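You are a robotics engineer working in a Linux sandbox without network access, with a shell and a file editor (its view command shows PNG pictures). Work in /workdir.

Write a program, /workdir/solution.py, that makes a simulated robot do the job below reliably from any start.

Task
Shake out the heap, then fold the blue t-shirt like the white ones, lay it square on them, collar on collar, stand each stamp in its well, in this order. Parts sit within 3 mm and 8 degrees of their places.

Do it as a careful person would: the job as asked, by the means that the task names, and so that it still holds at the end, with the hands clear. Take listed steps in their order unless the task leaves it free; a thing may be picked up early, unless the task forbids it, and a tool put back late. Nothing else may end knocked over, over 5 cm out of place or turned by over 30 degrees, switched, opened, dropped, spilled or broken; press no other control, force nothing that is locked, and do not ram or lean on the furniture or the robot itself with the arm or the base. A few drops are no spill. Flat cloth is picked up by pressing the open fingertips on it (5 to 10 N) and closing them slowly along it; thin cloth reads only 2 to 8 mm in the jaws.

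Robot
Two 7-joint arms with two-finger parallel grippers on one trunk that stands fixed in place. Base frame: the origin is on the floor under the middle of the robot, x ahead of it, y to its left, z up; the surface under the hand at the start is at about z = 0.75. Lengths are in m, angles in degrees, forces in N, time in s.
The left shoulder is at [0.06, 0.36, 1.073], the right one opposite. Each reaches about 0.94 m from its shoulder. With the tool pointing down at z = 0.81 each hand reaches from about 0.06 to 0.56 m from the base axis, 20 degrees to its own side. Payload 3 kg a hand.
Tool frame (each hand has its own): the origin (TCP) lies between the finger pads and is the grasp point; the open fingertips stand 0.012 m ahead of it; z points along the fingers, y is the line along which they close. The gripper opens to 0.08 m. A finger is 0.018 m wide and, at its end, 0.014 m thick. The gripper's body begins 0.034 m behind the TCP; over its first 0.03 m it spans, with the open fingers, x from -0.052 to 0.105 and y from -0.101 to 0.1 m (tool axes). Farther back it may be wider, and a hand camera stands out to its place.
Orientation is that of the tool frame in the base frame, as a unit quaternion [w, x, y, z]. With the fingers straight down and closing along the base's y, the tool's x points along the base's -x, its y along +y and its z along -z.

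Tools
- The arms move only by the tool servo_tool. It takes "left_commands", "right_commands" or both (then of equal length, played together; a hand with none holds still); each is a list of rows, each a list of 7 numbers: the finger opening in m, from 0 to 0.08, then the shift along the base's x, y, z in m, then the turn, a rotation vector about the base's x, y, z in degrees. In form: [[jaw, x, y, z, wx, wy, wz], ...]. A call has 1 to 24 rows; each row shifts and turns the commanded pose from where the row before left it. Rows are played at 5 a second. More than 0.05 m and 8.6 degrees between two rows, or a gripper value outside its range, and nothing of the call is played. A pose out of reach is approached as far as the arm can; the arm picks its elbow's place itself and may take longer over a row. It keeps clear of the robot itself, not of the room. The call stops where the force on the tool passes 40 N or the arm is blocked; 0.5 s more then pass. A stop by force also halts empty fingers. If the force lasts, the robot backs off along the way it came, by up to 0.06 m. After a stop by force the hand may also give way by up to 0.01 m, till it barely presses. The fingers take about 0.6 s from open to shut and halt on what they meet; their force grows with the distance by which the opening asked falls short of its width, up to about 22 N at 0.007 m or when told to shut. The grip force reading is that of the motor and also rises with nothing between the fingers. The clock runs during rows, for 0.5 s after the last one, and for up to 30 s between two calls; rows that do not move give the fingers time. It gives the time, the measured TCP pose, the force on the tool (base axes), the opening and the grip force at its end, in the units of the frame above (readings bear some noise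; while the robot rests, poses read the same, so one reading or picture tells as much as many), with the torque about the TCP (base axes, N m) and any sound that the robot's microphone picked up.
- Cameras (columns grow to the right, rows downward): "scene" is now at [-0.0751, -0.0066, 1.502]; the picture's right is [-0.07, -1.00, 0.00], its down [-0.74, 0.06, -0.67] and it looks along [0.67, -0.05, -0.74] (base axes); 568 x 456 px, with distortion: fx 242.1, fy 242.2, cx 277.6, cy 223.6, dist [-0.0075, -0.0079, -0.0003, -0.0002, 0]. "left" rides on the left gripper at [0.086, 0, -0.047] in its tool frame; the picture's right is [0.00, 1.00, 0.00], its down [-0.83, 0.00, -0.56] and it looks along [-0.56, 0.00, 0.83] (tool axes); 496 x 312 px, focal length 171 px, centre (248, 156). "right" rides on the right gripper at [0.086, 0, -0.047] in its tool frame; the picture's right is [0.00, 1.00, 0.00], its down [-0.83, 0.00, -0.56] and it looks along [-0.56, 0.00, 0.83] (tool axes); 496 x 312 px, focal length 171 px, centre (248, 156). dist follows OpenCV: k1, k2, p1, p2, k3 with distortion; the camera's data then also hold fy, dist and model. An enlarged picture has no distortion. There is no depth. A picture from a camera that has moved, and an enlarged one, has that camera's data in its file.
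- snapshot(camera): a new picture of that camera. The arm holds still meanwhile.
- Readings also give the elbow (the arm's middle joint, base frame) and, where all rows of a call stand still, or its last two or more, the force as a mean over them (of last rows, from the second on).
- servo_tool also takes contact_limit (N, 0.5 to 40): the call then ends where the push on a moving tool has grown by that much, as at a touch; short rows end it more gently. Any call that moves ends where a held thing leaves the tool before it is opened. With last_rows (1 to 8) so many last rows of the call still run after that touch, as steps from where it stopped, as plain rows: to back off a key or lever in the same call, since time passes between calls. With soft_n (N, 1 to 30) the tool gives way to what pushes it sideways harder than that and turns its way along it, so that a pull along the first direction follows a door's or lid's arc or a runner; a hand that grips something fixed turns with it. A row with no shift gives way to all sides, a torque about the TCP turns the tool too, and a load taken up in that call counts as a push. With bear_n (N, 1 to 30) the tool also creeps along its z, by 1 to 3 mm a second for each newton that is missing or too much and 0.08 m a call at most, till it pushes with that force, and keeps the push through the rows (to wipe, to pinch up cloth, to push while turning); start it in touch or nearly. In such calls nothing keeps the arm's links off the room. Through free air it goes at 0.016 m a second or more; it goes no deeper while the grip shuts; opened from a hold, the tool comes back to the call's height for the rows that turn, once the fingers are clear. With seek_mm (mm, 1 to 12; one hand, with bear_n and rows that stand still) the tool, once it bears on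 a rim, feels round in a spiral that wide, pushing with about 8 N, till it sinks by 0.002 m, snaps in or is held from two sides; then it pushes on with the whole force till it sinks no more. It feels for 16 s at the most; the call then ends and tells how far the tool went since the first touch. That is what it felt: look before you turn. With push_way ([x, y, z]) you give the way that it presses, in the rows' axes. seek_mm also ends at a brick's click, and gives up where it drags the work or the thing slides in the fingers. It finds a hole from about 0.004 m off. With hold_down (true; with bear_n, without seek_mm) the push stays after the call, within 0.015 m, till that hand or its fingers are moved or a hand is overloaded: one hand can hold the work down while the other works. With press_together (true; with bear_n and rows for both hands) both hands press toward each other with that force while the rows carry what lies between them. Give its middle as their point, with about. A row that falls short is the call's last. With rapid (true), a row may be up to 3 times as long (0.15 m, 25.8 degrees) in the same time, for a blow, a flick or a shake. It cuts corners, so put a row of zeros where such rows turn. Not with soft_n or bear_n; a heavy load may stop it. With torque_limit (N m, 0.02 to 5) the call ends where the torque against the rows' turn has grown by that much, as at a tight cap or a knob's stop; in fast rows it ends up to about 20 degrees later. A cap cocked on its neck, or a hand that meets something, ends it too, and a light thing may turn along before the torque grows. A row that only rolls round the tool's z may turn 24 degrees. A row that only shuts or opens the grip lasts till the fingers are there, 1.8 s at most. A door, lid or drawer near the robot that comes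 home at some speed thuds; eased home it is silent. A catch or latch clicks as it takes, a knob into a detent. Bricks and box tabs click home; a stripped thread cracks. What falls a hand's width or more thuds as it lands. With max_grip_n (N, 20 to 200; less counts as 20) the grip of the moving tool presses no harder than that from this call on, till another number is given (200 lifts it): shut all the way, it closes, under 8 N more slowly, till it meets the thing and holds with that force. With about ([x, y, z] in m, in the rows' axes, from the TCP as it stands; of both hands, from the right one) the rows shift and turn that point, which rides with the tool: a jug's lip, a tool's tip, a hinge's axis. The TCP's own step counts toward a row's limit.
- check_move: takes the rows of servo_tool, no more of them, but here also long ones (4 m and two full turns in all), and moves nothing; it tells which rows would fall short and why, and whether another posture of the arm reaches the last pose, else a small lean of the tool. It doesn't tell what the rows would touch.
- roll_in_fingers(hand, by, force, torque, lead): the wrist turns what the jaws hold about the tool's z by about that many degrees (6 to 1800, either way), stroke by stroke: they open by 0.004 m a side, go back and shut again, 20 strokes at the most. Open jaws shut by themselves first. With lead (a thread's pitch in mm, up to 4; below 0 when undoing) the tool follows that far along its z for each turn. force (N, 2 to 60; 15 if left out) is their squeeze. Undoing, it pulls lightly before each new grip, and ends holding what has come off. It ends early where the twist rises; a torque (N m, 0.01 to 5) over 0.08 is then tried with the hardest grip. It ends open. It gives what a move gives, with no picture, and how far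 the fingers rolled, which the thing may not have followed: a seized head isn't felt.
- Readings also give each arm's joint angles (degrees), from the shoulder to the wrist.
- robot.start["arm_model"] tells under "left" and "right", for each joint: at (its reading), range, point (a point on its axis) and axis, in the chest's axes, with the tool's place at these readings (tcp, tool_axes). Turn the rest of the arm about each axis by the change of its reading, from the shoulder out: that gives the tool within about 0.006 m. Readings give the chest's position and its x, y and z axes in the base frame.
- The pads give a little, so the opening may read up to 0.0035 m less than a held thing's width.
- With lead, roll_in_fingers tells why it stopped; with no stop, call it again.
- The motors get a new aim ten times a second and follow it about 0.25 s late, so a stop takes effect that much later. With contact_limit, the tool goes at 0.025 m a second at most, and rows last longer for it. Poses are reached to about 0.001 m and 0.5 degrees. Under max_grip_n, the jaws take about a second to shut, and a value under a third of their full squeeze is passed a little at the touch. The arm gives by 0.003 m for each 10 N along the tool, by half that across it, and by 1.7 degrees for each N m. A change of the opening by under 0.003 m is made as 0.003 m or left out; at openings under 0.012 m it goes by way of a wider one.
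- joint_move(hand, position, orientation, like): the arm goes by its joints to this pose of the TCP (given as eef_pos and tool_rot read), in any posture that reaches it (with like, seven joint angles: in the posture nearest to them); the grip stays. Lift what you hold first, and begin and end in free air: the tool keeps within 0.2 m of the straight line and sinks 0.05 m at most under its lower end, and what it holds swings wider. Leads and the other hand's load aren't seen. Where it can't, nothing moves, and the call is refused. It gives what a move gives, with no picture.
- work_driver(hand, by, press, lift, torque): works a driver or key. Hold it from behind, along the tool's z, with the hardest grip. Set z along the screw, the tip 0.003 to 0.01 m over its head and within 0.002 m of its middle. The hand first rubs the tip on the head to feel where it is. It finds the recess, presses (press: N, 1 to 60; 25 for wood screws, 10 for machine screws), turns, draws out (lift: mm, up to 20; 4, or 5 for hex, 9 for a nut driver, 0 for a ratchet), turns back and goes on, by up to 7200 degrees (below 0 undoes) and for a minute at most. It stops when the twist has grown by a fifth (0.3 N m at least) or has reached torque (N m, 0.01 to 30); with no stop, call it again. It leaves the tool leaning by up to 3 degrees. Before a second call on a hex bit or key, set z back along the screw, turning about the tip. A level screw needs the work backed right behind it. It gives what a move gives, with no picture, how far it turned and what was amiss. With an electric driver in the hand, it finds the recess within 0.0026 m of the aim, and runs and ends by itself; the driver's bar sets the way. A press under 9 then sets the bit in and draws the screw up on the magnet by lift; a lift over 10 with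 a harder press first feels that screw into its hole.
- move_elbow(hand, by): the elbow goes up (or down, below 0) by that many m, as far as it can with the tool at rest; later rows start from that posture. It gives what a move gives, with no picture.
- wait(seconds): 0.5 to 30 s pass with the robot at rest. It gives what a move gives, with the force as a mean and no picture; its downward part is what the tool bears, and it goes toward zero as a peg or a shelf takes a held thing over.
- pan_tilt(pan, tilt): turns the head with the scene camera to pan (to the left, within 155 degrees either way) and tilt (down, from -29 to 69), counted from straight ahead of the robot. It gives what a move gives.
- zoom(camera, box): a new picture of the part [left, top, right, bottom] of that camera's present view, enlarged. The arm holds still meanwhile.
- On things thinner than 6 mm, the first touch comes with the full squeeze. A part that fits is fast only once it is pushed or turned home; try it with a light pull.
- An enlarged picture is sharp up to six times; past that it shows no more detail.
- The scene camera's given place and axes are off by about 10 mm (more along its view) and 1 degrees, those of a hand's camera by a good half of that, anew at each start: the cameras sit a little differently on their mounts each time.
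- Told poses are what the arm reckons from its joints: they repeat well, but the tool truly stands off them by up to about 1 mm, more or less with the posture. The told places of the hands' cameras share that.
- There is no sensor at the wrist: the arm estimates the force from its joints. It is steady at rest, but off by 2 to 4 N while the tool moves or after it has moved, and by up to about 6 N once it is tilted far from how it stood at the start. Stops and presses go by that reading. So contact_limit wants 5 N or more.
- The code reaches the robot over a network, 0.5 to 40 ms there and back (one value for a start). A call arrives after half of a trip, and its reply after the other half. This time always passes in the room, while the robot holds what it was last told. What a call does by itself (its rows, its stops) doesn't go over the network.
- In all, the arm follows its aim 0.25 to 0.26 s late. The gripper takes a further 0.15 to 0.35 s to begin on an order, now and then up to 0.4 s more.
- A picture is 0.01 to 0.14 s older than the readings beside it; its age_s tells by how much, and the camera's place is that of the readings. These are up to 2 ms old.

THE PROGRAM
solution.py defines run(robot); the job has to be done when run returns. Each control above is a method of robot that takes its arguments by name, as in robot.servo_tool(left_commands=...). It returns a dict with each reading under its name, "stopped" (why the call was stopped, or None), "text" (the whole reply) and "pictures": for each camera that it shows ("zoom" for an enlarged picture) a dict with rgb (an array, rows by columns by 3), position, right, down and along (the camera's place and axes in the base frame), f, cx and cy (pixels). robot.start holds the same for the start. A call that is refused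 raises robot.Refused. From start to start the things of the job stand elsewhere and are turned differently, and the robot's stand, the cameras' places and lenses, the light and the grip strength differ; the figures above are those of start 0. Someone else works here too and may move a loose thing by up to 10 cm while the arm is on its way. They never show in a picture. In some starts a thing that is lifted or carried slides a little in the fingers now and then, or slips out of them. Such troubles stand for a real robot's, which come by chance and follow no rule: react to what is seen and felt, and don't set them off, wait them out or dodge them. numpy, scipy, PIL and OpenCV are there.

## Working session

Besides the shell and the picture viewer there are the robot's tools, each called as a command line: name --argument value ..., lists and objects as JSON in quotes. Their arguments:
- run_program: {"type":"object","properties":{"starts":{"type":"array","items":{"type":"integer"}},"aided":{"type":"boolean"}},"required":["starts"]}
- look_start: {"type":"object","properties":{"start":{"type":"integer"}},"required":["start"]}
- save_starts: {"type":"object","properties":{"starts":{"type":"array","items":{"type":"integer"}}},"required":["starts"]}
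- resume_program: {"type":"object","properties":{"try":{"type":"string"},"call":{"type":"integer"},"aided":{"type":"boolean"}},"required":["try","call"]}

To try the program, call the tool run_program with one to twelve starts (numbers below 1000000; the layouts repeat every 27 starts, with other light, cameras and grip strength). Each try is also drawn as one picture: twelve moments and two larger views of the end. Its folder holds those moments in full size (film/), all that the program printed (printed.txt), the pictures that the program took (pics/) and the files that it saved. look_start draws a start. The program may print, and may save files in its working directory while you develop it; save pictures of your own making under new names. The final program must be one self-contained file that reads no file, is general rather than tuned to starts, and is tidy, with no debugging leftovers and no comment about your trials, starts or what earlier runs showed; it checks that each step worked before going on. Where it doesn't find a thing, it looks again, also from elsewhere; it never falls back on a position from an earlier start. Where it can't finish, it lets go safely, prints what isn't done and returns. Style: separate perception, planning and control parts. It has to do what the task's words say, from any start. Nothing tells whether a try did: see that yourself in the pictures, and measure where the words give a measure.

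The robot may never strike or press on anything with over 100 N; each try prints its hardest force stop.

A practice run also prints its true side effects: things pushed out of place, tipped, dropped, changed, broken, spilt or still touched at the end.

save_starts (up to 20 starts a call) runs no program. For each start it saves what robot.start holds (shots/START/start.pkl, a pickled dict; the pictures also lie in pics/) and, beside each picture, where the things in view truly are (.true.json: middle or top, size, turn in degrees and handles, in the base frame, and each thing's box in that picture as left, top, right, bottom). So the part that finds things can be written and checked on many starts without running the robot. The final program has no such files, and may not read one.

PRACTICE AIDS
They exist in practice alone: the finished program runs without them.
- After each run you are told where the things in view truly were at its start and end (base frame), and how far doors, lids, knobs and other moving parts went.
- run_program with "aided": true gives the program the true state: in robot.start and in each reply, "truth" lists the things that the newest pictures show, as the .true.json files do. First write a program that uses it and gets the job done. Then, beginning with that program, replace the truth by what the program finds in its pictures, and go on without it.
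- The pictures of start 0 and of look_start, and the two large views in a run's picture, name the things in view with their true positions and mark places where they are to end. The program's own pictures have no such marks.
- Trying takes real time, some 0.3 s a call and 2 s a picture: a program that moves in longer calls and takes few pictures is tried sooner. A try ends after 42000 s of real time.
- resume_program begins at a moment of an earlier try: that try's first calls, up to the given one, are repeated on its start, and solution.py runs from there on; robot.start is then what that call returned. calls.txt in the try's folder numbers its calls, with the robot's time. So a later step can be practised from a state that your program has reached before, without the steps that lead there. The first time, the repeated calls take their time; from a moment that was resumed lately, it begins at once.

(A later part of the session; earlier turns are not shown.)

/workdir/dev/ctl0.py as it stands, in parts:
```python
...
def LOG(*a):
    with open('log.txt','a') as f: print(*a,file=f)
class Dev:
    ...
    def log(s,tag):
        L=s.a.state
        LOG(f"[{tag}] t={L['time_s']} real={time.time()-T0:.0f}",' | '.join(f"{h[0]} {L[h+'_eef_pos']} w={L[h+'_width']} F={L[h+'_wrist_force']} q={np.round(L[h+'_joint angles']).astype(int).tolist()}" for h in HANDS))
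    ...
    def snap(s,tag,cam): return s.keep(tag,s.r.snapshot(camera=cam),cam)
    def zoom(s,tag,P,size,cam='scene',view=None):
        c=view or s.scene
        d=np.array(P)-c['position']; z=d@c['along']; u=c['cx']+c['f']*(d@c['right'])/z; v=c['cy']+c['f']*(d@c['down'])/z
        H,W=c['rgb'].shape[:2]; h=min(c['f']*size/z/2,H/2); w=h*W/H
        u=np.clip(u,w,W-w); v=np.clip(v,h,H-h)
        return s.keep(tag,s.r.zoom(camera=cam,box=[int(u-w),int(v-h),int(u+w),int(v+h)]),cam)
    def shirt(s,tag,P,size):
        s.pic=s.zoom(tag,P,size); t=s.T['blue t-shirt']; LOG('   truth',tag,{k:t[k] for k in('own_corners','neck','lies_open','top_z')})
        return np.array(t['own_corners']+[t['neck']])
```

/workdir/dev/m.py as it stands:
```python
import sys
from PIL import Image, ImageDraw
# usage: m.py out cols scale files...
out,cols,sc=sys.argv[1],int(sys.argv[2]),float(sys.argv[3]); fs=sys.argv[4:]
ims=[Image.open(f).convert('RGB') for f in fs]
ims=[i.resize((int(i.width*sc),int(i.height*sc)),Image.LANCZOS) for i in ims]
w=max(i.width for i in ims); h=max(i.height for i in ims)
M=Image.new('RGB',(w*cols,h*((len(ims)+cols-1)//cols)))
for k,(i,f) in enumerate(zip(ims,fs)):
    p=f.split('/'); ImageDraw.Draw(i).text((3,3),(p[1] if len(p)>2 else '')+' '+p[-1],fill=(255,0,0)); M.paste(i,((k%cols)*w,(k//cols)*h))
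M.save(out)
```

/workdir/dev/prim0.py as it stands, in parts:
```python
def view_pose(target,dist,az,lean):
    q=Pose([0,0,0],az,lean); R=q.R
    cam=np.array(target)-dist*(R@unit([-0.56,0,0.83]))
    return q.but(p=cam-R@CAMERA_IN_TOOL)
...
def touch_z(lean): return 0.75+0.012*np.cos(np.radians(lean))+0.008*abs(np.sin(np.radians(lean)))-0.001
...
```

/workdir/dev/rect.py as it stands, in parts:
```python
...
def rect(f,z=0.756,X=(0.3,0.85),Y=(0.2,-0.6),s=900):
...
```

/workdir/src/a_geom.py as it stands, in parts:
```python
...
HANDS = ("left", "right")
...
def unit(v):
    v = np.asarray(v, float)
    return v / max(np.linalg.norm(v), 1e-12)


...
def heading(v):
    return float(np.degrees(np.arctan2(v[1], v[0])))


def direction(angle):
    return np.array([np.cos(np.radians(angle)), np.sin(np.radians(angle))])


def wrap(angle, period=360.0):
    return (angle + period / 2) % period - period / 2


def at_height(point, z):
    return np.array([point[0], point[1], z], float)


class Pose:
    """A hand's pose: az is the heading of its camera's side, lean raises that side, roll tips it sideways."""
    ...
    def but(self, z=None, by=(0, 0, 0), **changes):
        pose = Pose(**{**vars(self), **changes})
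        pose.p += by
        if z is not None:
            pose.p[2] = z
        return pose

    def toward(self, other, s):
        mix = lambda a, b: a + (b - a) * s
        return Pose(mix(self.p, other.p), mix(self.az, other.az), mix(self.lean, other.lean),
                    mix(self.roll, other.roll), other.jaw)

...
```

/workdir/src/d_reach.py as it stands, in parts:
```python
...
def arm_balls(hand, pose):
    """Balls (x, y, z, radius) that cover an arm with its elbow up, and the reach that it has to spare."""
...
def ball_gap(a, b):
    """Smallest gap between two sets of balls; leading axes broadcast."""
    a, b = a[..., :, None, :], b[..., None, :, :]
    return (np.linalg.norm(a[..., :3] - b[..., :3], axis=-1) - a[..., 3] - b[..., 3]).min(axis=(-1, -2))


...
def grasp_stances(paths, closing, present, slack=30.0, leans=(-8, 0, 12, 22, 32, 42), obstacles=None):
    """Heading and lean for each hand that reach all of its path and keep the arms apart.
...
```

View /workdir/v/a.png

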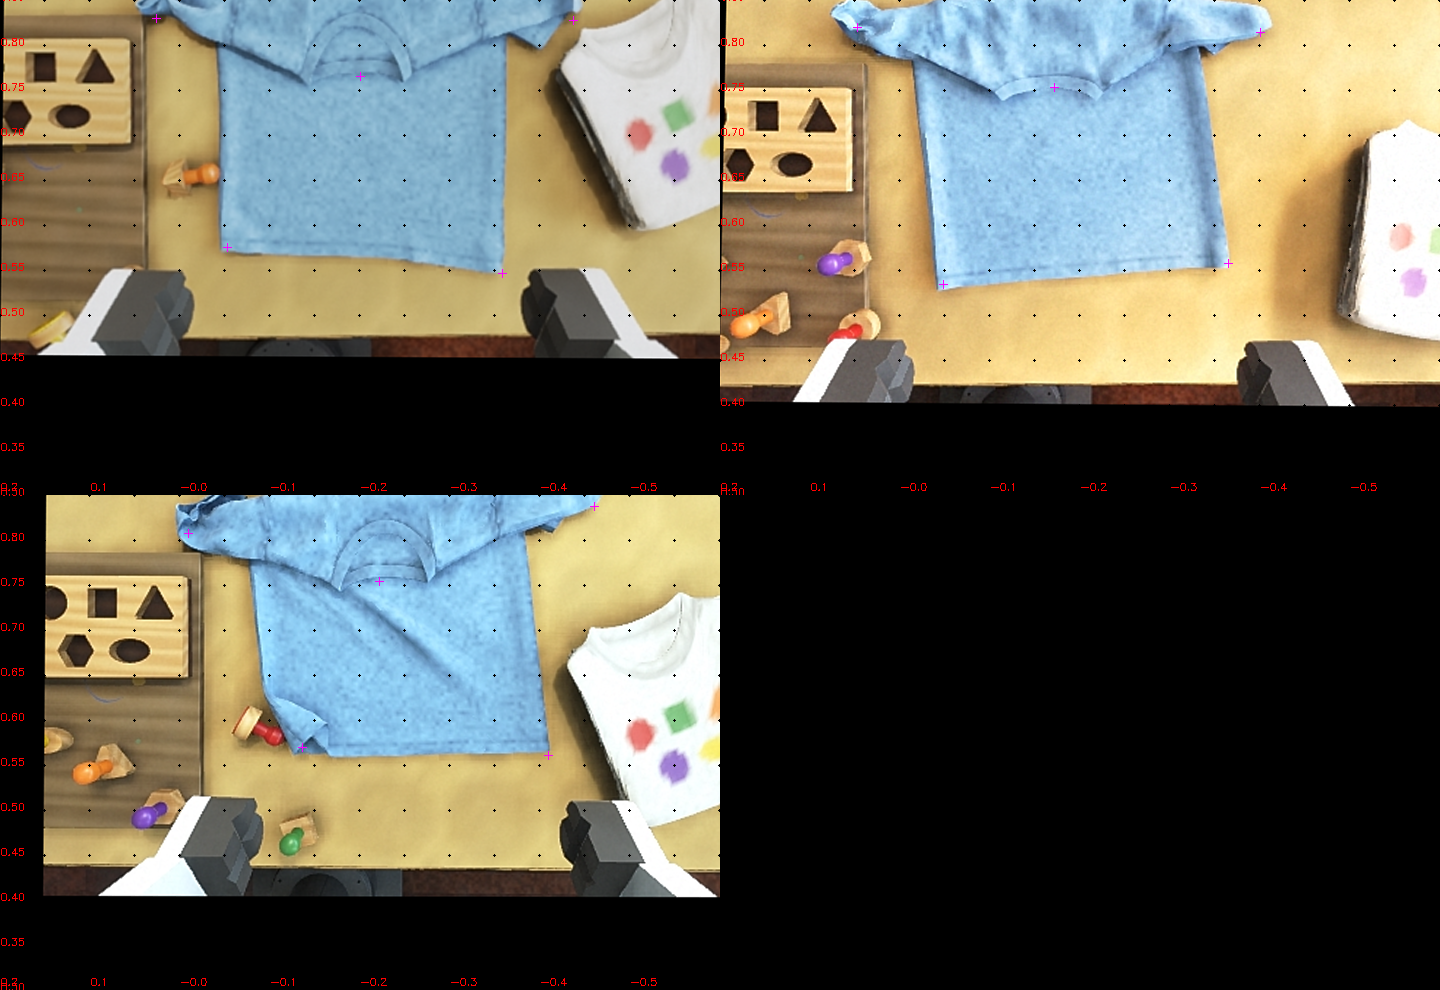

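```bash
cd /workdir
cat > dev/prim1.py <<'E'
def path_gap(A,legs):
    now=dict(A.pose); g=9
    for leg in legs:
        for s in np.linspace(0.125,1,8):
            g=min(g,ball_gap(*[arm_balls(h,now[h].toward(leg.get(h,now[h]),s))[0] for h in HANDS]))
        now.update({h:leg[h] for h in HANDS if h in leg})
    return g
def go_legs(A,T):
    opts=[[T]]
    if len(T)==2: opts+=[[{h:T[h]} for h in o] for o in(HANDS,HANDS[::-1])]
    G=[path_gap(A,o) for o in opts]; k=0 if G[0]>min(0.04,max(G)-0.005) else int(np.argmax(G))
    LOG('   go gaps',np.round(G,3),k)
    return [{**l,'step':0.1} for l in opts[k]]
def carry(D,tag,paths,closing,slack=30,jaw=0.035,thick=0.002,step=0.035,mid=None,rel=0.03):
    A=D.a; paths={h:[np.array(p,float) for p in v] for h,v in paths.items()}
    S,c=grasp_stances({h:[v[0],v[len(v)//2],v[-1]] for h,v in paths.items()},closing,A.pose,slack)
    LOG(tag,'stances',{h:(q.az,q.lean) for h,q in S.items()},c)
    S={h:q.but(z=touch_z(q.lean)+thick,jaw=jaw) for h,q in S.items()}
    A.run(*go_legs(A,{h:q.but(z=0.87) for h,q in S.items()}))
    A.run({h:q.but(by=(0,0,0.015)) for h,q in S.items()},{**S,'step':0.006}); D.log(tag+' down')
    n=len(list(paths.values())[0]); legs=[{h:q.but(jaw=0) for h,q in S.items()}]+[{**{h:S[h].but(p=paths[h][i],jaw=0) for h in S},'step':step} for i in range(1,n)]
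    A.run(*legs[:n//2+1]); D.log(tag+' mid'); D.shirt(tag+'_mid',D.C,0.55)
    A.run(*legs[n//2+1:]); 
    A.run({h:A.pose[h].but(jaw=rel) for h in S},{h:A.pose[h].but(jaw=rel,z=0.88) for h in S}); D.log(tag+' done')
def top(D,tag,C=None):
    A=D.a; C=D.C if C is None else C
    A.run(*go_legs(A,{'left':A.pose['left'].but(p=[0.45,D.C[1]+0.36,0.95]),'right':view_pose(C-[0.02,0,0],0.40,0,34)}))
    v=D.snap(tag,'right'); D.zoom(tag+'z',C,0.5,'right',v)
    t=D.T['blue t-shirt']; LOG('   truth',tag,{k:t[k] for k in('own_corners','neck','lies_open','top_z')})
    return np.array(t['own_corners']+[t['neck']])
def arc(a,b,z1,h=1.0,n=6,z0=0.763):
    a,b=np.array(a[:2]),np.array(b[:2]); r=np.linalg.norm(b-a)/2
    return [at_height(a+(b-a)*(1-np.cos(t))/2,z0+(z1-z0)*t/np.pi+h*r*np.sin(t)) for t in np.linspace(0,np.pi,n+1)]
def frame(K):
    hem=K[:2,:2].mean(0); d=unit(K[4,:2]-hem); return hem,d,np.array([-d[1],d[0]])
E
cat > dev/e5.py <<'E'
def run(robot):
    D=Dev(robot); A=D.a; D.log('resumed'); D.C=np.array([0.63,-0.11,0.76])
    carry(D,'unflop',{h:arc([0.675,-0.108+s*0.115],[0.825,-0.108+s*0.115],0.772,0.8) for h,s in zip(HANDS,(1,-1))},{'left':67,'right':113},jaw=0.028,thick=0.005)
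    K=top(D,'flat'); o,d,l=frame(K); F=0.092
    for s in(1,-1):
        u=lambda p:(p[:2]-o)@l*s
        hem=max(K[:2,:2],key=u)+0.016*d-0.014*s*l; sl=max(K[2:4,:2],key=u)-0.022*s*l
        m=lambda p:p-2*(u(p)-F)*s*l
        carry(D,f'side{s}',{'left':arc(hem,m(hem),0.775),'right':arc(sl,m(sl),0.78,0.9)},{'left':90+heading(d),'right':90+heading(d)},45)
        K=top(D,f'side{s}')
    o=o+d*((K[:2,:2].mean(0)-o)@d); L=(K[4,:2]-o)@d+0.015; fv=L-0.222; LOG('length',L)
    carry(D,'hem',{h:arc(o+0.018*d+s*0.072*l,o+(2*fv-0.025)*d+s*0.072*l,0.785,0.7,8) for h,s in zip(HANDS,(1,-1))},{h:heading(d) for h in HANDS},30,jaw=0.045,thick=0.004,step=0.045)
    K=top(D,'packet')
    P=D.T['folded white t-shirt']; psi=wrap(P['yaw']+90); c=np.array(P['centre'][:2]); e=direction(psi); H='right'
    q=Pose(at_height(o+(fv+0.016)*d,0.765),heading(d)-90,0,0,0.05)
    A.run({H:q.but(z=0.87),'step':0.1}); A.run({H:q.but(by=(0,0,0.02))},{H:q,'step':0.007}); D.log('edge down')
    q=q.but(jaw=0); up=q.but(by=(*(0.17*d),0),z=1.04)
    A.run({H:q},{H:q.but(by=(*(0.03*d),0.08)),'step':0.03},{H:q.but(by=(*(0.12*d),0.19)),'step':0.04},{H:up,'step':0.04}); D.log('hang'); D.shirt('hang',up.p-[0,0,0.1],0.35)
    a=up.but(p=at_height(c+e*0.15,1.04),az=psi-270)
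    A.run({H:a,'spin':8.4}); D.log('turned'); D.shirt('turned',a.p-[0,0,0.1],0.35)
    A.run({H:a.but(z=1.0)},{H:a.but(p=at_height(c+e*0.08,0.975)),'step':0.03},{H:a.but(p=at_height(c,0.915)),'step':0.03}); D.shirt('drape',at_height(c,0.85),0.35)
    b=a.but(p=at_height(c-e*0.098,0.812))
    A.run({H:b,'step':0.03}); D.log('set'); A.run({H:b.but(jaw=0.05)},{H:b.but(jaw=0.05,z=0.92)})
    A.run({H:view_pose(at_height(c,0.8),0.3,b.az,20),'step':0.1}); v=D.snap('pile','right'); D.zoom('pilez',at_height(c,0.8),0.32,'right',v)
    A.run({H:A.pose[H].but(p=[0.4,-0.62,1.08]),'step':0.1}); D.shirt('end',at_height(c,0.8),0.35); D.log('end')
E
cat src/a_geom.py src/d_reach.py dev/ctl0.py dev/prim0.py dev/prim1.py dev/e5.py > solution.py; python dev/mock.py 15; cut -c1-150 /tmp/mock/log.txt | head -30
```

```text
15 ok 60.1 33
[resumed] t=0.0 real=0 l [0.4186, 0.297, 1.0873] w=0.08 F=[0.0, 0.0, 0.0] q=[5, -34, 5, 149, 3, 65, 8] | r [0.5549, -0.1603, 1.0722] w=0.08 F=[0.0, 0.
unflop stances {'left': (np.float64(-33.0), 22), 'right': (np.float64(-147.0), -8)} 1.794722222222222
   go gaps [0.061 0.051 0.061] 0
[unflop down] t=5.0 real=0 l [0.67495, 0.00705, 0.76807] w=0.028 F=[0.0, 0.0, 0.0] q=[5, -34, 5, 149, 3, 65, 8] | r [0.67505, -0.223, 0.767] w=0.028 F
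[unflop mid] t=6.7 real=0 l [0.74996, 0.00705, 0.82745] w=0.004 F=[0.0, 0.0, 0.0] q=[5, -34, 5, 149, 3, 65, 8] | r [0.75006, -0.223, 0.8275] w=0.004 F
   truth unflop_mid {'own_corners': [[0.462, -0.135, 0.752], [0.538, -0.115, 0.751], [0.595, -0.218, 0.751], [0.49, -0.046, 0.751]], 'neck': [0.636, -
[unflop done] t=9.3 real=0 l [0.82496, 0.00705, 0.87995] w=0.03 F=[0.0, 0.0, 0.0] q=[5, -34, 5, 149, 3, 65, 8] | r [0.82506, -0.223, 0.88] w=0.03 F=[0
   go gaps [0.091 0.101 0.005] 0
   truth flat {'own_corners': [[0.462, -0.135, 0.752], [0.538, -0.115, 0.751], [0.595, -0.218, 0.751], [0.49, -0.046, 0.751]], 'neck': [0.636, -0.147,
side1 stances {'left': (np.float64(-9.188836077358758), -8), 'right': (np.float64(5.811163922641242), 42)} 9.567013571752348
   go gaps [-0.045 -0.081 -0.049] 0
[side1 down] t=15.0 real=1 l [0.55152, -0.13136, 0.76391] w=0.035 F=[0.0, 0.0, 0.0] q=[5, -34, 5, 149, 3, 65, 8] | r [0.48658, -0.06773, 0.76527] w=0.
[side1 mid] t=16.9 real=1 l [0.5659, -0.04244, 0.85897] w=0.004 F=[0.0, 0.0, 0.0] q=[5, -34, 5, 149, 3, 65, 8] | r [0.49258, -0.03061, 0.80533] w=0.00
   truth side1_mid {'own_corners': [[0.462, -0.135, 0.752], [0.538, -0.115, 0.751], [0.595, -0.218, 0.751], [0.49, -0.046, 0.751]], 'neck': [0.636, -0
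[side1 done] t=19.9 real=1 l [0.58028, 0.04648, 0.87991] w=0.03 F=[0.0, 0.0, 0.0] q=[5, -34, 5, 149, 3, 65, 8] | r [0.49858, 0.00651, 0.87996] w=0.03 
   go gaps [-0.009 -0.033 -0.046] 0
   truth side1 {'own_corners': [[0.462, -0.135, 0.752], [0.538, -0.115, 0.751], [0.595, -0.218, 0.751], [0.49, -0.046, 0.751]], 'neck': [0.636, -0.147
side-1 stances {'left': (np.float64(5.811163922641242), 32), 'right': (np.float64(-9.188836077358758), -8)} 6.948458411588804
   go gaps [0.019 0.012 0.032] 2
[side-1 down] t=24.4 real=1 l [0.48, -0.12366, 0.76532] w=0.035 F=[0.0, 0.0, 0.0] q=[5, -34, 5, 149, 3, 65, 8] | r [0.5986, -0.19632, 0.76394] w=0.035
[side-1 mid] t=26.3 real=1 l [0.46562, -0.21258, 0.85896] w=0.004 F=[0.0, 0.0, 0.0] q=[5, -34, 5, 149, 3, 65, 8] | r [0.59264, -0.2332, 0.80508] w=0.0
   truth side-1_mid {'own_corners': [[0.462, -0.135, 0.752], [0.538, -0.115, 0.751], [0.595, -0.218, 0.751], [0.49, -0.046, 0.751]], 'neck': [0.636, -
[side-1 done] t=29.3 real=1 l [0.45124, -0.3015, 0.8799] w=0.03 F=[0.0, 0.0, 0.0] q=[5, -34, 5, 149, 3, 65, 8] | r [0.58668, -0.27008, 0.87993] w=0.03
   go gaps [ 0.019  0.035 -0.003] 1
   truth side-1 {'own_corners': [[0.462, -0.135, 0.752], [0.538, -0.115, 0.751], [0.595, -0.218, 0.751], [0.49, -0.046, 0.751]], 'neck': [0.636, -0.14
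length 0.1527679207943562
hem stances {'left': (np.float64(80.81116392264124), -8), 'right': (np.float64(-89.18883607735876), -8)} 4.338526393172655
   go gaps [ 0.038 -0.059  0.044] 2
[hem down] t=36.2 real=1 l [0.52924, -0.05676, 0.76594] w=0.045 F=[0.0, 0.0, 0.0] q=[5, -34, 5, 149, 3, 65, 8] | r [0.50634, -0.199, 0.76593] w=0.045 
[hem mid] t=37.7 real=1 l [0.43966, -0.04228, 0.83745] w=0.004 F=[0.0, 0.0, 0.0] q=[5, -34, 5, 149, 3, 65, 8] | r [0.41676, -0.18452, 0.83744] w=0.004
```

resume_program --try "005_start15" --call 80 --aided true

```text
start 15: the program ran to its end; ended at 181 s after 52 calls; force stops 0; side effects: none; picture: runs/007_start15/film.png
truly, at the start (base frame, m): blue t-shirt middle [0.547, -0.12, 0.782], its own corners (two of the hem, then the upper outer ends) [[0.462, -0.135, 0.752], [0.538, -0.115, 0.751], [0.595, -0.218, 0.751], [0.49, -0.046, 0.751]], the middle of its top edge [0.636, -0.147, 0.752], 20% lying open; stamp holder middle [0.596, 0.226, 0.768], turned -90.0 degrees; round stamp middle [0.408, 0.164, 0.784], turned -90.0 degrees; square stamp middle [0.492, 0.298, 0.784], turned 147.0 degrees; triangular stamp middle [0.415, 0.224, 0.784], turned -115.0 degrees; hexagonal stamp middle [0.46, 0.137, 0.784], turned -173.0 degrees; oval stamp middle [0.481, 0.203, 0.784], turned -92.0 degrees; stamp board middle [0.526, 0.226, 0.754], turned -90.0 degrees; folded white t-shirt middle [0.571, -0.413, 0.781], turned -112.0 degrees; folded white t-shirt middle [0.565, -0.416, 0.76], turned -115.0 degrees
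truly, at the end (base frame, m): blue t-shirt middle [0.758, -0.124, 0.768], its own corners (two of the hem, then the upper outer ends) [[0.621, -0.174, 0.76], [0.795, -0.201, 0.778], [0.8, -0.097, 0.777], [0.814, -0.122, 0.769]], the middle of its top edge [0.891, -0.111, 0.752], 26% lying open; stamp holder middle [0.596, 0.226, 0.768], turned -90.0 degrees; round stamp middle [0.409, 0.163, 0.784], turned -91.0 degrees; square stamp middle [0.492, 0.298, 0.784], turned 147.0 degrees; triangular stamp middle [0.415, 0.224, 0.784], turned -115.0 degrees; hexagonal stamp middle [0.46, 0.137, 0.784], turned -173.0 degrees; oval stamp middle [0.481, 0.203, 0.784], turned -92.0 degrees; stamp board middle [0.526, 0.226, 0.754], turned -90.0 degrees; folded white t-shirt middle [0.571, -0.413, 0.781], turned -112.0 degrees; folded white t-shirt middle [0.565, -0.416, 0.76], turned -115.0 degrees
```

```bash
cd /workdir; sed 's/ q=\[[^]]*\]//g; s/np.float64//g' runs/007_start15/log.txt | cut -c1-230; python dev/m.py v/a.png 3 1.1 runs/007_start15/p*{flatz,side1z,side-1z,packetz}.png runs/007_start15/p*{unflop_mid,hem_mid}.png
```

```text
[resumed] t=106.2 real=7 l [0.42, 0.3611, 1.0797] w=0.08 F=[-2.1, 0.9, 2.8] | r [0.399, -0.5815, 1.0805] w=0.08 F=[-0.4, 0.8, 2.7]
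unflop stances {'left': ((-33.0), 22), 'right': ((23.0), 12)} 1.1151243643171151
   go gaps [0.056 0.056 0.056] 0
[unflop down] t=111.8 real=71 l [0.6749, 0.0072, 0.769] w=0.0275 F=[-2.2, 0.4, 4.3] | r [0.6758, -0.2222, 0.7669] w=0.028 F=[0.1, -1.0, 2.3]
[unflop mid] t=118.3 real=218 l [0.7491, 0.0067, 0.8278] w=0.0025 F=[-0.6, 2.0, 1.5] | r [0.7499, -0.2225, 0.8267] w=0.0027 F=[-0.7, -0.3, 0.8]
   truth unflop_mid {'own_corners': [[0.437, 0.052, 0.752], [0.427, -0.269, 0.757], [0.704, -0.32, 0.762], [0.709, 0.095, 0.777]], 'neck': [0.729, -0.108, 0.812], 'lies_open': 0.78, 'top_z': 0.825}
[unflop done] t=121.5 real=283 l [0.8245, 0.0069, 0.8812] w=0.0295 F=[-1.8, 0.3, 1.5] | r [0.8248, -0.222, 0.8796] w=0.0297 F=[-2.2, -0.7, 1.6]
   go gaps [0.075 0.099 0.018] 0
   truth flat {'own_corners': [[0.471, 0.048, 0.753], [0.468, -0.275, 0.756], [0.804, -0.346, 0.759], [0.805, 0.11, 0.771]], 'neck': [0.831, -0.113, 0.773], 'lies_open': 0.88, 'top_z': 0.802}
side1 stances {'left': ((-29.920752775965695), 32), 'right': ((30.079247224034305), 22)} 8.825878500324771
   go gaps [0.024 0.024 0.009] 0
   !! left None err 0.015 0.2
   !! right None err 0.027 0.7
[side1 down] t=128.7 real=323 l [0.4871, 0.0339, 0.7802] w=0.0345 F=[-3.0, 0.3, 1.6] | r [0.804, 0.0877, 0.792] w=0.035 F=[-0.6, -2.2, 0.0]
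   !! left None err 0.079 0.3
   !! right None err 0.138 0.6
[side1 mid] t=129.9 real=350 l [0.4863, 0.0333, 0.7675] w=0.0025 F=[-2.9, 1.1, 6.1] | r [0.802, 0.0869, 0.783] w=0.0022 F=[-0.3, -0.4, -0.7]
   truth side1_mid {'own_corners': [[0.47, 0.044, 0.758], [0.466, -0.266, 0.757], [0.805, -0.346, 0.759], [0.811, 0.094, 0.759]], 'neck': [0.833, -0.112, 0.775], 'lies_open': 0.86, 'top_z': 0.801}
[side1 done] t=134.3 real=444 l [0.4873, -0.0759, 0.8785] w=0.0295 F=[-2.6, 0.7, 0.3] | r [0.8052, -0.131, 0.8793] w=0.0302 F=[-0.3, -1.6, 0.0]
   go gaps [0.051 0.061 0.017] 0
   truth side1 {'own_corners': [[0.48, -0.064, 0.78], [0.466, -0.266, 0.757], [0.805, -0.346, 0.76], [0.813, -0.112, 0.773]], 'neck': [0.893, -0.106, 0.752], 'lies_open': 0.69, 'top_z': 0.803}
side-1 stances {'left': ((-14.920752775965695), 32), 'right': ((0.07924722403430451), 12)} 0.9165073472312828
   go gaps [0.073 0.011 0.082] 0
[side-1 down] t=140.4 real=479 l [0.4821, -0.2521, 0.7667] w=0.0348 F=[-1.7, 1.5, 9.0] | r [0.8052, -0.3249, 0.766] w=0.0352 F=[-0.1, -1.2, 4.5]
[side-1 mid] t=143.8 real=556 l [0.4817, -0.2058, 0.8141] w=0.0035 F=[-0.1, -0.7, 0.5] | r [0.8047, -0.2055, 0.878] w=0.0025 F=[-0.7, -2.6, -0.6]
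   truth side-1_mid {'own_corners': [[0.476, -0.088, 0.784], [0.47, -0.207, 0.801], [0.804, -0.207, 0.862], [0.811, -0.116, 0.773]], 'neck': [0.891, -0.111, 0.752], 'lies_open': 0.51, 'top_z': 0.873}
[side-1 done] t=147.6 real=641 l [0.482, -0.1589, 0.8782] w=0.0295 F=[-0.6, -1.4, 0.9] | r [0.8041, -0.087, 0.8792] w=0.0295 F=[-0.5, -1.6, 2.1]
   go gaps [0.046 0.053 0.013] 0
   truth side-1 {'own_corners': [[0.476, -0.088, 0.784], [0.467, -0.147, 0.772], [0.8, -0.098, 0.776], [0.814, -0.122, 0.768]], 'neck': [0.891, -0.111, 0.752], 'lies_open': 0.46, 'top_z': 0.795}
length 0.4345085890505516
hem stances {'left': ((-59.920752775965695), 42), 'right': ((-289.9207527759657), 42)} 17.32349677278103
   go gaps [0.04 0.   0.04] 0
   !! left stopped in row 5 (left hand): the arm was blocked (forearm on something outside); the commanded pose is now the measured one err 0.025 0.5
   !! right stopped in row 5 (left hand): the arm was blocked (forearm on something outside); the commanded pose is now the measured one err 0.01 0.1
[hem down] t=156.9 real=709 l [0.4935, -0.0414, 0.7917] w=0.0445 F=[-1.2, 0.5, 1.7] | r [0.4901, -0.1865, 0.7777] w=0.0445 F=[-0.7, -2.1, -0.4]
   !! left stopped in row 3 (left hand): the arm was blocked (forearm on something outside); the commanded pose is now the measured one err 0.219 0.7
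   !! right stopped in row 3 (left hand): the arm was blocked (forearm on something outside); the commanded pose is now the measured one err 0.236 0.4
[hem mid] t=158.6 real=751 l [0.4943, -0.0414, 0.7919] w=0.0 F=[-1.8, 0.3, 0.4] | r [0.4893, -0.1855, 0.77] w=0.0015 F=[0.1, -1.5, 1.6]
   truth hem_mid {'own_corners': [[0.476, -0.088, 0.784], [0.464, -0.139, 0.766], [0.8, -0.098, 0.777], [0.814, -0.122, 0.768]], 'neck': [0.891, -0.111, 0.752], 'lies_open': 0.45, 'top_z': 0.795}
   !! left None err 0.061 0.3
   !! right None err 0.051 0.3
[hem done] t=163.1 real=933 l [0.8478, -0.0407, 0.88] w=0.03 F=[-1.9, 2.2, 1.8] | r [0.857, -0.1849, 0.8789] w=0.0305 F=[0.2, -1.8, 1.0]
   go gaps [0.065 0.086 0.009] 0
   !! left None err 0.423 0.2
   !! right None err 0.308 110.6
   truth packet {'own_corners': [[0.621, -0.174, 0.76], [0.795, -0.201, 0.778], [0.8, -0.097, 0.777], [0.814, -0.122, 0.769]], 'neck': [0.891, -0.111, 0.752], 'lies_open': 0.26, 'top_z': 0.811}
   !! right None err 0.083 124.6
   !! right None err 0.15 124.1
[edge down] t=168.5 real=955 l [0.7884, 0.0026, 0.8905] w=0.03 F=[-1.8, 0.0, 2.0] | r [0.7704, -0.1507, 0.8919] w=0.05 F=[-1.1, -1.3, 0.1]
   !! right None err 0.119 123.8
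[hang] t=170.0 real=959 l [0.7883, 0.0025, 0.8905] w=0.03 F=[-1.8, 0.0, 2.0] | r [0.7704, -0.1507, 0.8921] w=0.0 F=[-0.4, -1.0, -0.4]
   truth hang {'own_corners': [[0.621, -0.174, 0.76], [0.795, -0.201, 0.778], [0.8, -0.097, 0.777], [0.814, -0.122, 0.769]], 'neck': [0.891, -0.111, 0.752], 'lies_open': 0.26, 'top_z': 0.811}
   !! right None err 0.219 160.6
[turned] t=170.7 real=962 l [0.7882, 0.0028, 0.8903] w=0.03 F=[-1.8, -0.6, 1.2] | r [0.77, -0.1509, 0.8927] w=0.0 F=[-1.0, -0.8, -0.8]
   truth turned {'own_corners': [[0.621, -0.174, 0.76], [0.795, -0.201, 0.778], [0.8, -0.097, 0.777], [0.814, -0.122, 0.769]], 'neck': [0.891, -0.111, 0.752], 'lies_open': 0.26, 'top_z': 0.811}
   truth drape {'own_corners': [[0.621, -0.174, 0.76], [0.795, -0.201, 0.778], [0.8, -0.097, 0.777], [0.814, -0.122, 0.769]], 'neck': [0.891, -0.111, 0.752], 'lies_open': 0.26, 'top_z': 0.811}
[set] t=175.9 real=977 l [0.7882, 0.0022, 0.8904] w=0.03 F=[-1.3, 1.6, 2.4] | r [0.4801, -0.377, 0.8116] w=0.0 F=[0.4, -0.2, 1.2]
   truth end {'own_corners': [[0.621, -0.174, 0.76], [0.795, -0.201, 0.778], [0.8, -0.097, 0.777], [0.814, -0.122, 0.769]], 'neck': [0.891, -0.111, 0.752], 'lies_open': 0.26, 'top_z': 0.811}
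[end] t=180.7 real=990 l [0.7876, 0.0021, 0.8905] w=0.03 F=[-0.9, -0.6, 0.9] | r [0.4002, -0.6202, 1.0793] w=0.08 F=[-0.6, -2.5, 0.8]
```

View /workdir/v/a.png

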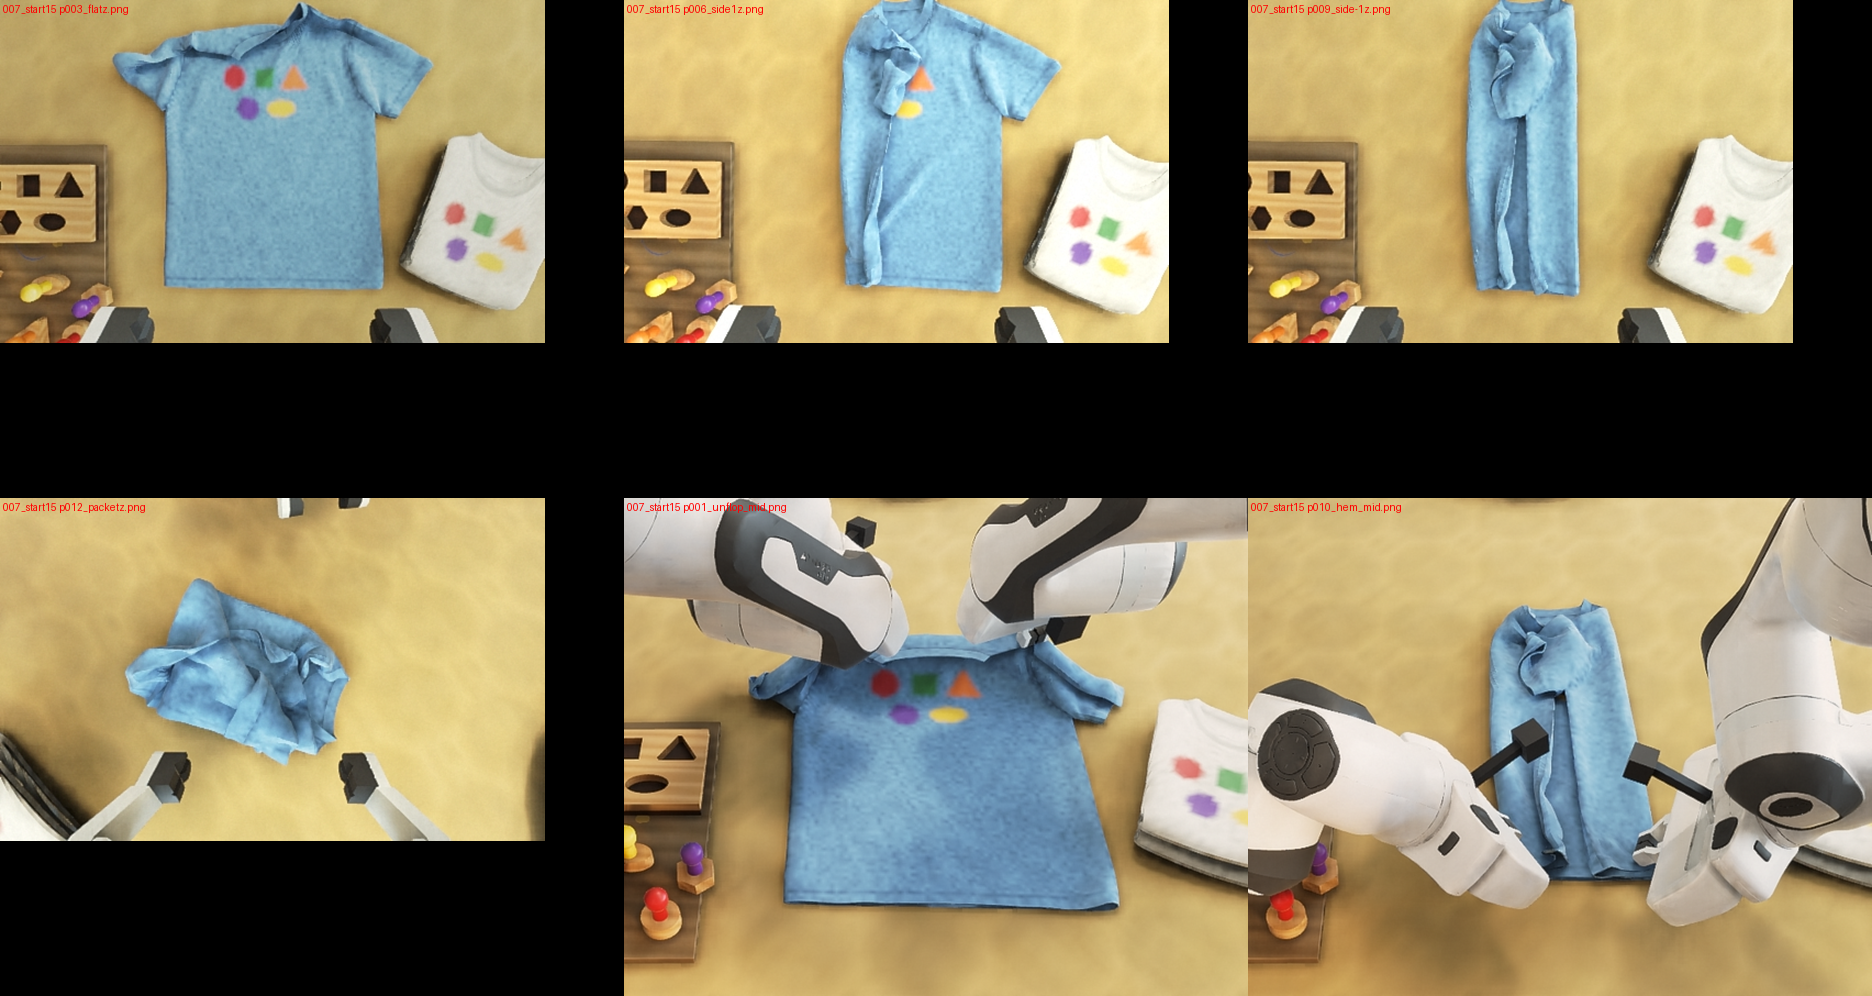

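```bash
cd /workdir && grep -n "" runs/007_start15/calls.txt | cut -c1-90 | awk 'NR>=102 && NR<=110'; wc -l runs/007_start15/calls.txt; grep -o "^\[[a-z0-9 -]*\]\|q=\[[^]]*\]" runs/007_start15/log.txt | paste - - - | head -12
cat > dev/e6.py <<'E'
def run(robot):
    D=Dev(robot); A=D.a; D.log('resumed'); D.C=np.array([0.72,-0.11,0.76]); H='right'
    o=np.array([0.467,-0.11]); d=np.array([1.0,0])
    A.run({'left':A.pose['left'].but(p=[0.42,0.36,1.08]),'step':0.1})
    carry(D,'hem',{H:arc([0.485,-0.11],[0.84,-0.11],0.80,0.75,8)},{H:90},5,jaw=0.07,thick=0.004,step=0.045,rel=0.06)
    A.run({'right':view_pose(np.array([0.74,-0.11,0.76]),0.30,0,34),'step':0.1}); v=D.snap('packet','right'); v=D.zoom('packetz',[0.77,-0.11,0.76],0.36,'right',v)
    rgb=v['rgb'].astype(int); m=ndimage.binary_opening(rgb[...,2]-rgb[...,0]>15,iterations=2); r,cc=np.nonzero(m)
    ray=np.outer((cc-v['cx'])/v['f'],v['right'])+np.outer((r-v['cy'])/v['f'],v['down'])+v['along']; Pt=v['position']+ray*((0.76-v['position'][2])/ray[:,2])[:,None]
    x0=np.percentile(Pt[abs(Pt[:,1]+0.11)<0.02,0],0.5); yy=Pt[abs(Pt[:,0]-x0-0.04)<0.015,1]; y0=(yy.min()+yy.max())/2; LOG('edge',x0,y0,np.ptp(yy),Pt[:,0].max())
    P=D.T['folded white t-shirt']; psi=wrap(P['yaw']+90); c=np.array(P['centre'][:2]); e=direction(psi)
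    q=Pose([x0+0.016,y0,0.765],-90,0,0,0.05)
    A.run({H:q.but(z=0.87),'step':0.1}); A.run({H:q.but(by=(0,0,0.02))},{H:q,'step':0.007}); D.log('edge down')
    q=q.but(jaw=0); up=q.but(by=(*(0.12*d),0),z=1.04)
    A.run({H:q},{H:q.but(by=(*(0.02*d),0.08)),'step':0.03},{H:q.but(by=(*(0.09*d),0.19)),'step':0.04},{H:up,'step':0.04}); D.log('hang'); D.shirt('hang',up.p-[0,0,0.1],0.35)
    a=up.but(p=at_height(c+e*0.15,1.04),az=psi-270)
    A.run({H:a,'spin':8.4}); D.log('turned'); D.shirt('turned',a.p-[0,0,0.1],0.35)
    A.run({H:a.but(z=1.0)},{H:a.but(p=at_height(c+e*0.08,0.975)),'step':0.03},{H:a.but(p=at_height(c,0.915)),'step':0.03}); D.shirt('drape',at_height(c,0.85),0.35)
    b=a.but(p=at_height(c-e*0.098,0.812))
    A.run({H:b,'step':0.03}); D.log('set'); A.run({H:b.but(jaw=0.05)},{H:b.but(jaw=0.05,z=0.92)})
    A.run({H:view_pose(at_height(c,0.8),0.3,b.az,20),'step':0.1}); v=D.snap('pile','right'); D.zoom('pilez',at_height(c,0.8),0.32,'right',v)
    A.run({H:A.pose[H].but(p=[0.4,-0.62,1.08]),'step':0.1}); D.shirt('end',at_height(c,0.8),0.35); D.log('end')
E
cat src/a_geom.py src/d_reach.py dev/ctl0.py dev/prim0.py dev/prim1.py dev/e6.py > solution.py; python -c "compile(open('solution.py').read(),'s','exec')"
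```

```text
102:102 143.8 s servo_tool
103:103 143.8 s zoom
104:104 145.5 s servo_tool
105:105 147.6 s servo_tool
106:106 149.7 s servo_tool
107:107 149.7 s snapshot
108:108 149.8 s zoom
109:109 154.7 s servo_tool
110:110 156.9 s servo_tool
132 runs/007_start15/calls.txt
[resumed]	q=[28, -45, -26, 156, -23, 58, -162]	q=[12, -41, -41, 149, -33, 58, -153]
[unflop down]	q=[31, 48, 0, 102, 9, 8, -190]	q=[19, 40, -5, 115, 17, 14, -203]
[unflop mid]	q=[28, 50, 0, 87, 7, 22, -191]	q=[11, 41, 0, 100, 4, 27, -194]
[unflop done]	q=[25, 58, -1, 62, 6, 38, -192]	q=[10, 48, 0, 78, 2, 42, -194]
[side1 down]	q=[-40, 72, 66, 134, -129, 50, -98]	q=[30, 85, 5, 27, -8, 46, -176]
[side1 mid]	q=[-39, 73, 65, 133, -131, 50, -97]	q=[31, 84, 2, 30, -3, 44, -177]
[side1 done]	q=[-28, 70, 79, 126, -114, 59, -101]	q=[7, 46, 12, 87, -4, 27, -193]
[side-1 down]	q=[18, 72, 54, 87, -105, 56, -82]	q=[6, 55, -3, 85, 4, 28, -179]
[side-1 mid]	q=[8, 63, 58, 100, -103, 56, -81]	q=[16, 45, -5, 84, 2, 40, -168]
[side-1 done]	q=[-2, 53, 64, 111, -98, 55, -83]	q=[23, 52, -4, 72, -2, 46, -158]
[hem down]	q=[-29, 70, 59, 120, -136, 22, -114]	q=[38, 24, -20, 141, 110, 42, 27]
[hem mid]	q=[-28, 70, 59, 120, -136, 22, -113]	q=[37, 26, -20, 141, 111, 42, 26]
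```

resume_program --try "007_start15" --call 108 --aided true

```text
start 15: the program ran to its end; ended at 192 s after 27 calls; force stops 0; side effects: none; picture: runs/008_start15/film.png
truly, at the start (base frame, m): blue t-shirt middle [0.547, -0.12, 0.782], its own corners (two of the hem, then the upper outer ends) [[0.462, -0.135, 0.752], [0.538, -0.115, 0.751], [0.595, -0.218, 0.751], [0.49, -0.046, 0.751]], the middle of its top edge [0.636, -0.147, 0.752], 20% lying open; stamp holder middle [0.596, 0.226, 0.768], turned -90.0 degrees; round stamp middle [0.408, 0.164, 0.784], turned -90.0 degrees; square stamp middle [0.492, 0.298, 0.784], turned 147.0 degrees; triangular stamp middle [0.415, 0.224, 0.784], turned -115.0 degrees; hexagonal stamp middle [0.46, 0.137, 0.784], turned -173.0 degrees; oval stamp middle [0.481, 0.203, 0.784], turned -92.0 degrees; stamp board middle [0.526, 0.226, 0.754], turned -90.0 degrees; folded white t-shirt middle [0.571, -0.413, 0.781], turned -112.0 degrees; folded white t-shirt middle [0.565, -0.416, 0.76], turned -115.0 degrees
truly, at the end (base frame, m): blue t-shirt middle [0.559, -0.41, 0.809], its own corners (two of the hem, then the upper outer ends) [[0.631, -0.528, 0.798], [0.681, -0.422, 0.808], [0.562, -0.441, 0.811], [0.59, -0.413, 0.81]], the middle of its top edge [0.659, -0.44, 0.817], 23% lying open; stamp holder middle [0.596, 0.226, 0.768], turned -90.0 degrees; round stamp middle [0.408, 0.164, 0.784], turned -90.0 degrees; square stamp middle [0.492, 0.298, 0.784], turned 147.0 degrees; triangular stamp middle [0.415, 0.224, 0.784], turned -115.0 degrees; hexagonal stamp middle [0.46, 0.137, 0.784], turned -173.0 degrees; oval stamp middle [0.481, 0.203, 0.784], turned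 -92.0 degrees; stamp board middle [0.526, 0.226, 0.754], turned -90.0 degrees; folded white t-shirt middle [0.571, -0.413, 0.781], turned -112.0 degrees; folded white t-shirt middle [0.565, -0.416, 0.76], turned -115.0 degrees
```

```bash
cd /workdir; sed 's/ q=\[[^]]*\]//g; s/np.float64//g; s/ l \[.*| r/ r/' runs/008_start15/log.txt | cut -c1-230; python dev/m.py v/a.png 4 0.85 runs/008_start15/p*{hem_mid,packetz,hang,turned,drape,pilez,end}.png
```

```text
[resumed] t=149.8 real=529 r [0.5651, -0.111, 1.0719] w=0.0795 F=[-0.7, -2.3, 0.3]
hem stances {'right': ((0.0), 12)} 0.09016743777478538
   go gaps [0.298] 0
[hem down] t=155.3 real=565 r [0.4855, -0.1092, 0.7688] w=0.0695 F=[-0.8, -2.1, 7.8]
[hem mid] t=162.5 real=745 r [0.6629, -0.1095, 0.9154] w=0.0073 F=[-1.6, -1.6, 0.6]
   truth hem_mid {'own_corners': [[0.659, -0.105, 0.935], [0.648, -0.12, 0.904], [0.798, -0.098, 0.776], [0.812, -0.122, 0.768]], 'neck': [0.889, -0.113, 0.752], 'lies_open': 0.26, 'top_z': 0.935}
[hem done] t=166.3 real=874 r [0.8399, -0.1094, 0.8806] w=0.06 F=[0.5, -2.3, 0.7]
edge 0.6940026101185188 -0.10450371667791065 0.1672325573321993 0.896882058361305
[edge down] t=172.7 real=963 r [0.7112, -0.104, 0.7722] w=0.0493 F=[-3.2, -2.3, 12.5]
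   !! right None err 0.048 0.2
[hang] t=176.4 real=1115 r [0.813, -0.1045, 0.9953] w=0.0055 F=[-0.9, -0.7, -0.6]
   truth hang {'own_corners': [[0.829, -0.037, 0.771], [0.84, -0.125, 0.765], [0.816, -0.081, 0.885], [0.814, -0.111, 0.872]], 'neck': [0.782, -0.102, 0.792], 'lies_open': 0.1, 'top_z': 1.001}
[turned] t=182.7 real=1291 r [0.7102, -0.4686, 1.0399] w=0.0045 F=[0.2, -1.5, 1.2]
   truth turned {'own_corners': [[0.671, -0.524, 0.812], [0.69, -0.448, 0.803], [0.701, -0.495, 0.927], [0.71, -0.466, 0.913]], 'neck': [0.745, -0.485, 0.837], 'lies_open': 0.09, 'top_z': 1.045}
   truth drape {'own_corners': [[0.663, -0.515, 0.766], [0.703, -0.436, 0.779], [0.611, -0.463, 0.827], [0.641, -0.433, 0.821]], 'neck': [0.709, -0.46, 0.793], 'lies_open': 0.17, 'top_z': 0.92}
[set] t=186.4 real=1403 r [0.4821, -0.3768, 0.8154] w=0.005 F=[4.9, -1.8, 7.1]
   truth end {'own_corners': [[0.631, -0.528, 0.798], [0.681, -0.422, 0.808], [0.562, -0.441, 0.811], [0.59, -0.413, 0.81]], 'neck': [0.659, -0.44, 0.817], 'lies_open': 0.23, 'top_z': 0.84}
[end] t=192.5 real=1497 r [0.399, -0.6202, 1.0806] w=0.08 F=[0.4, -0.6, 1.3]
```

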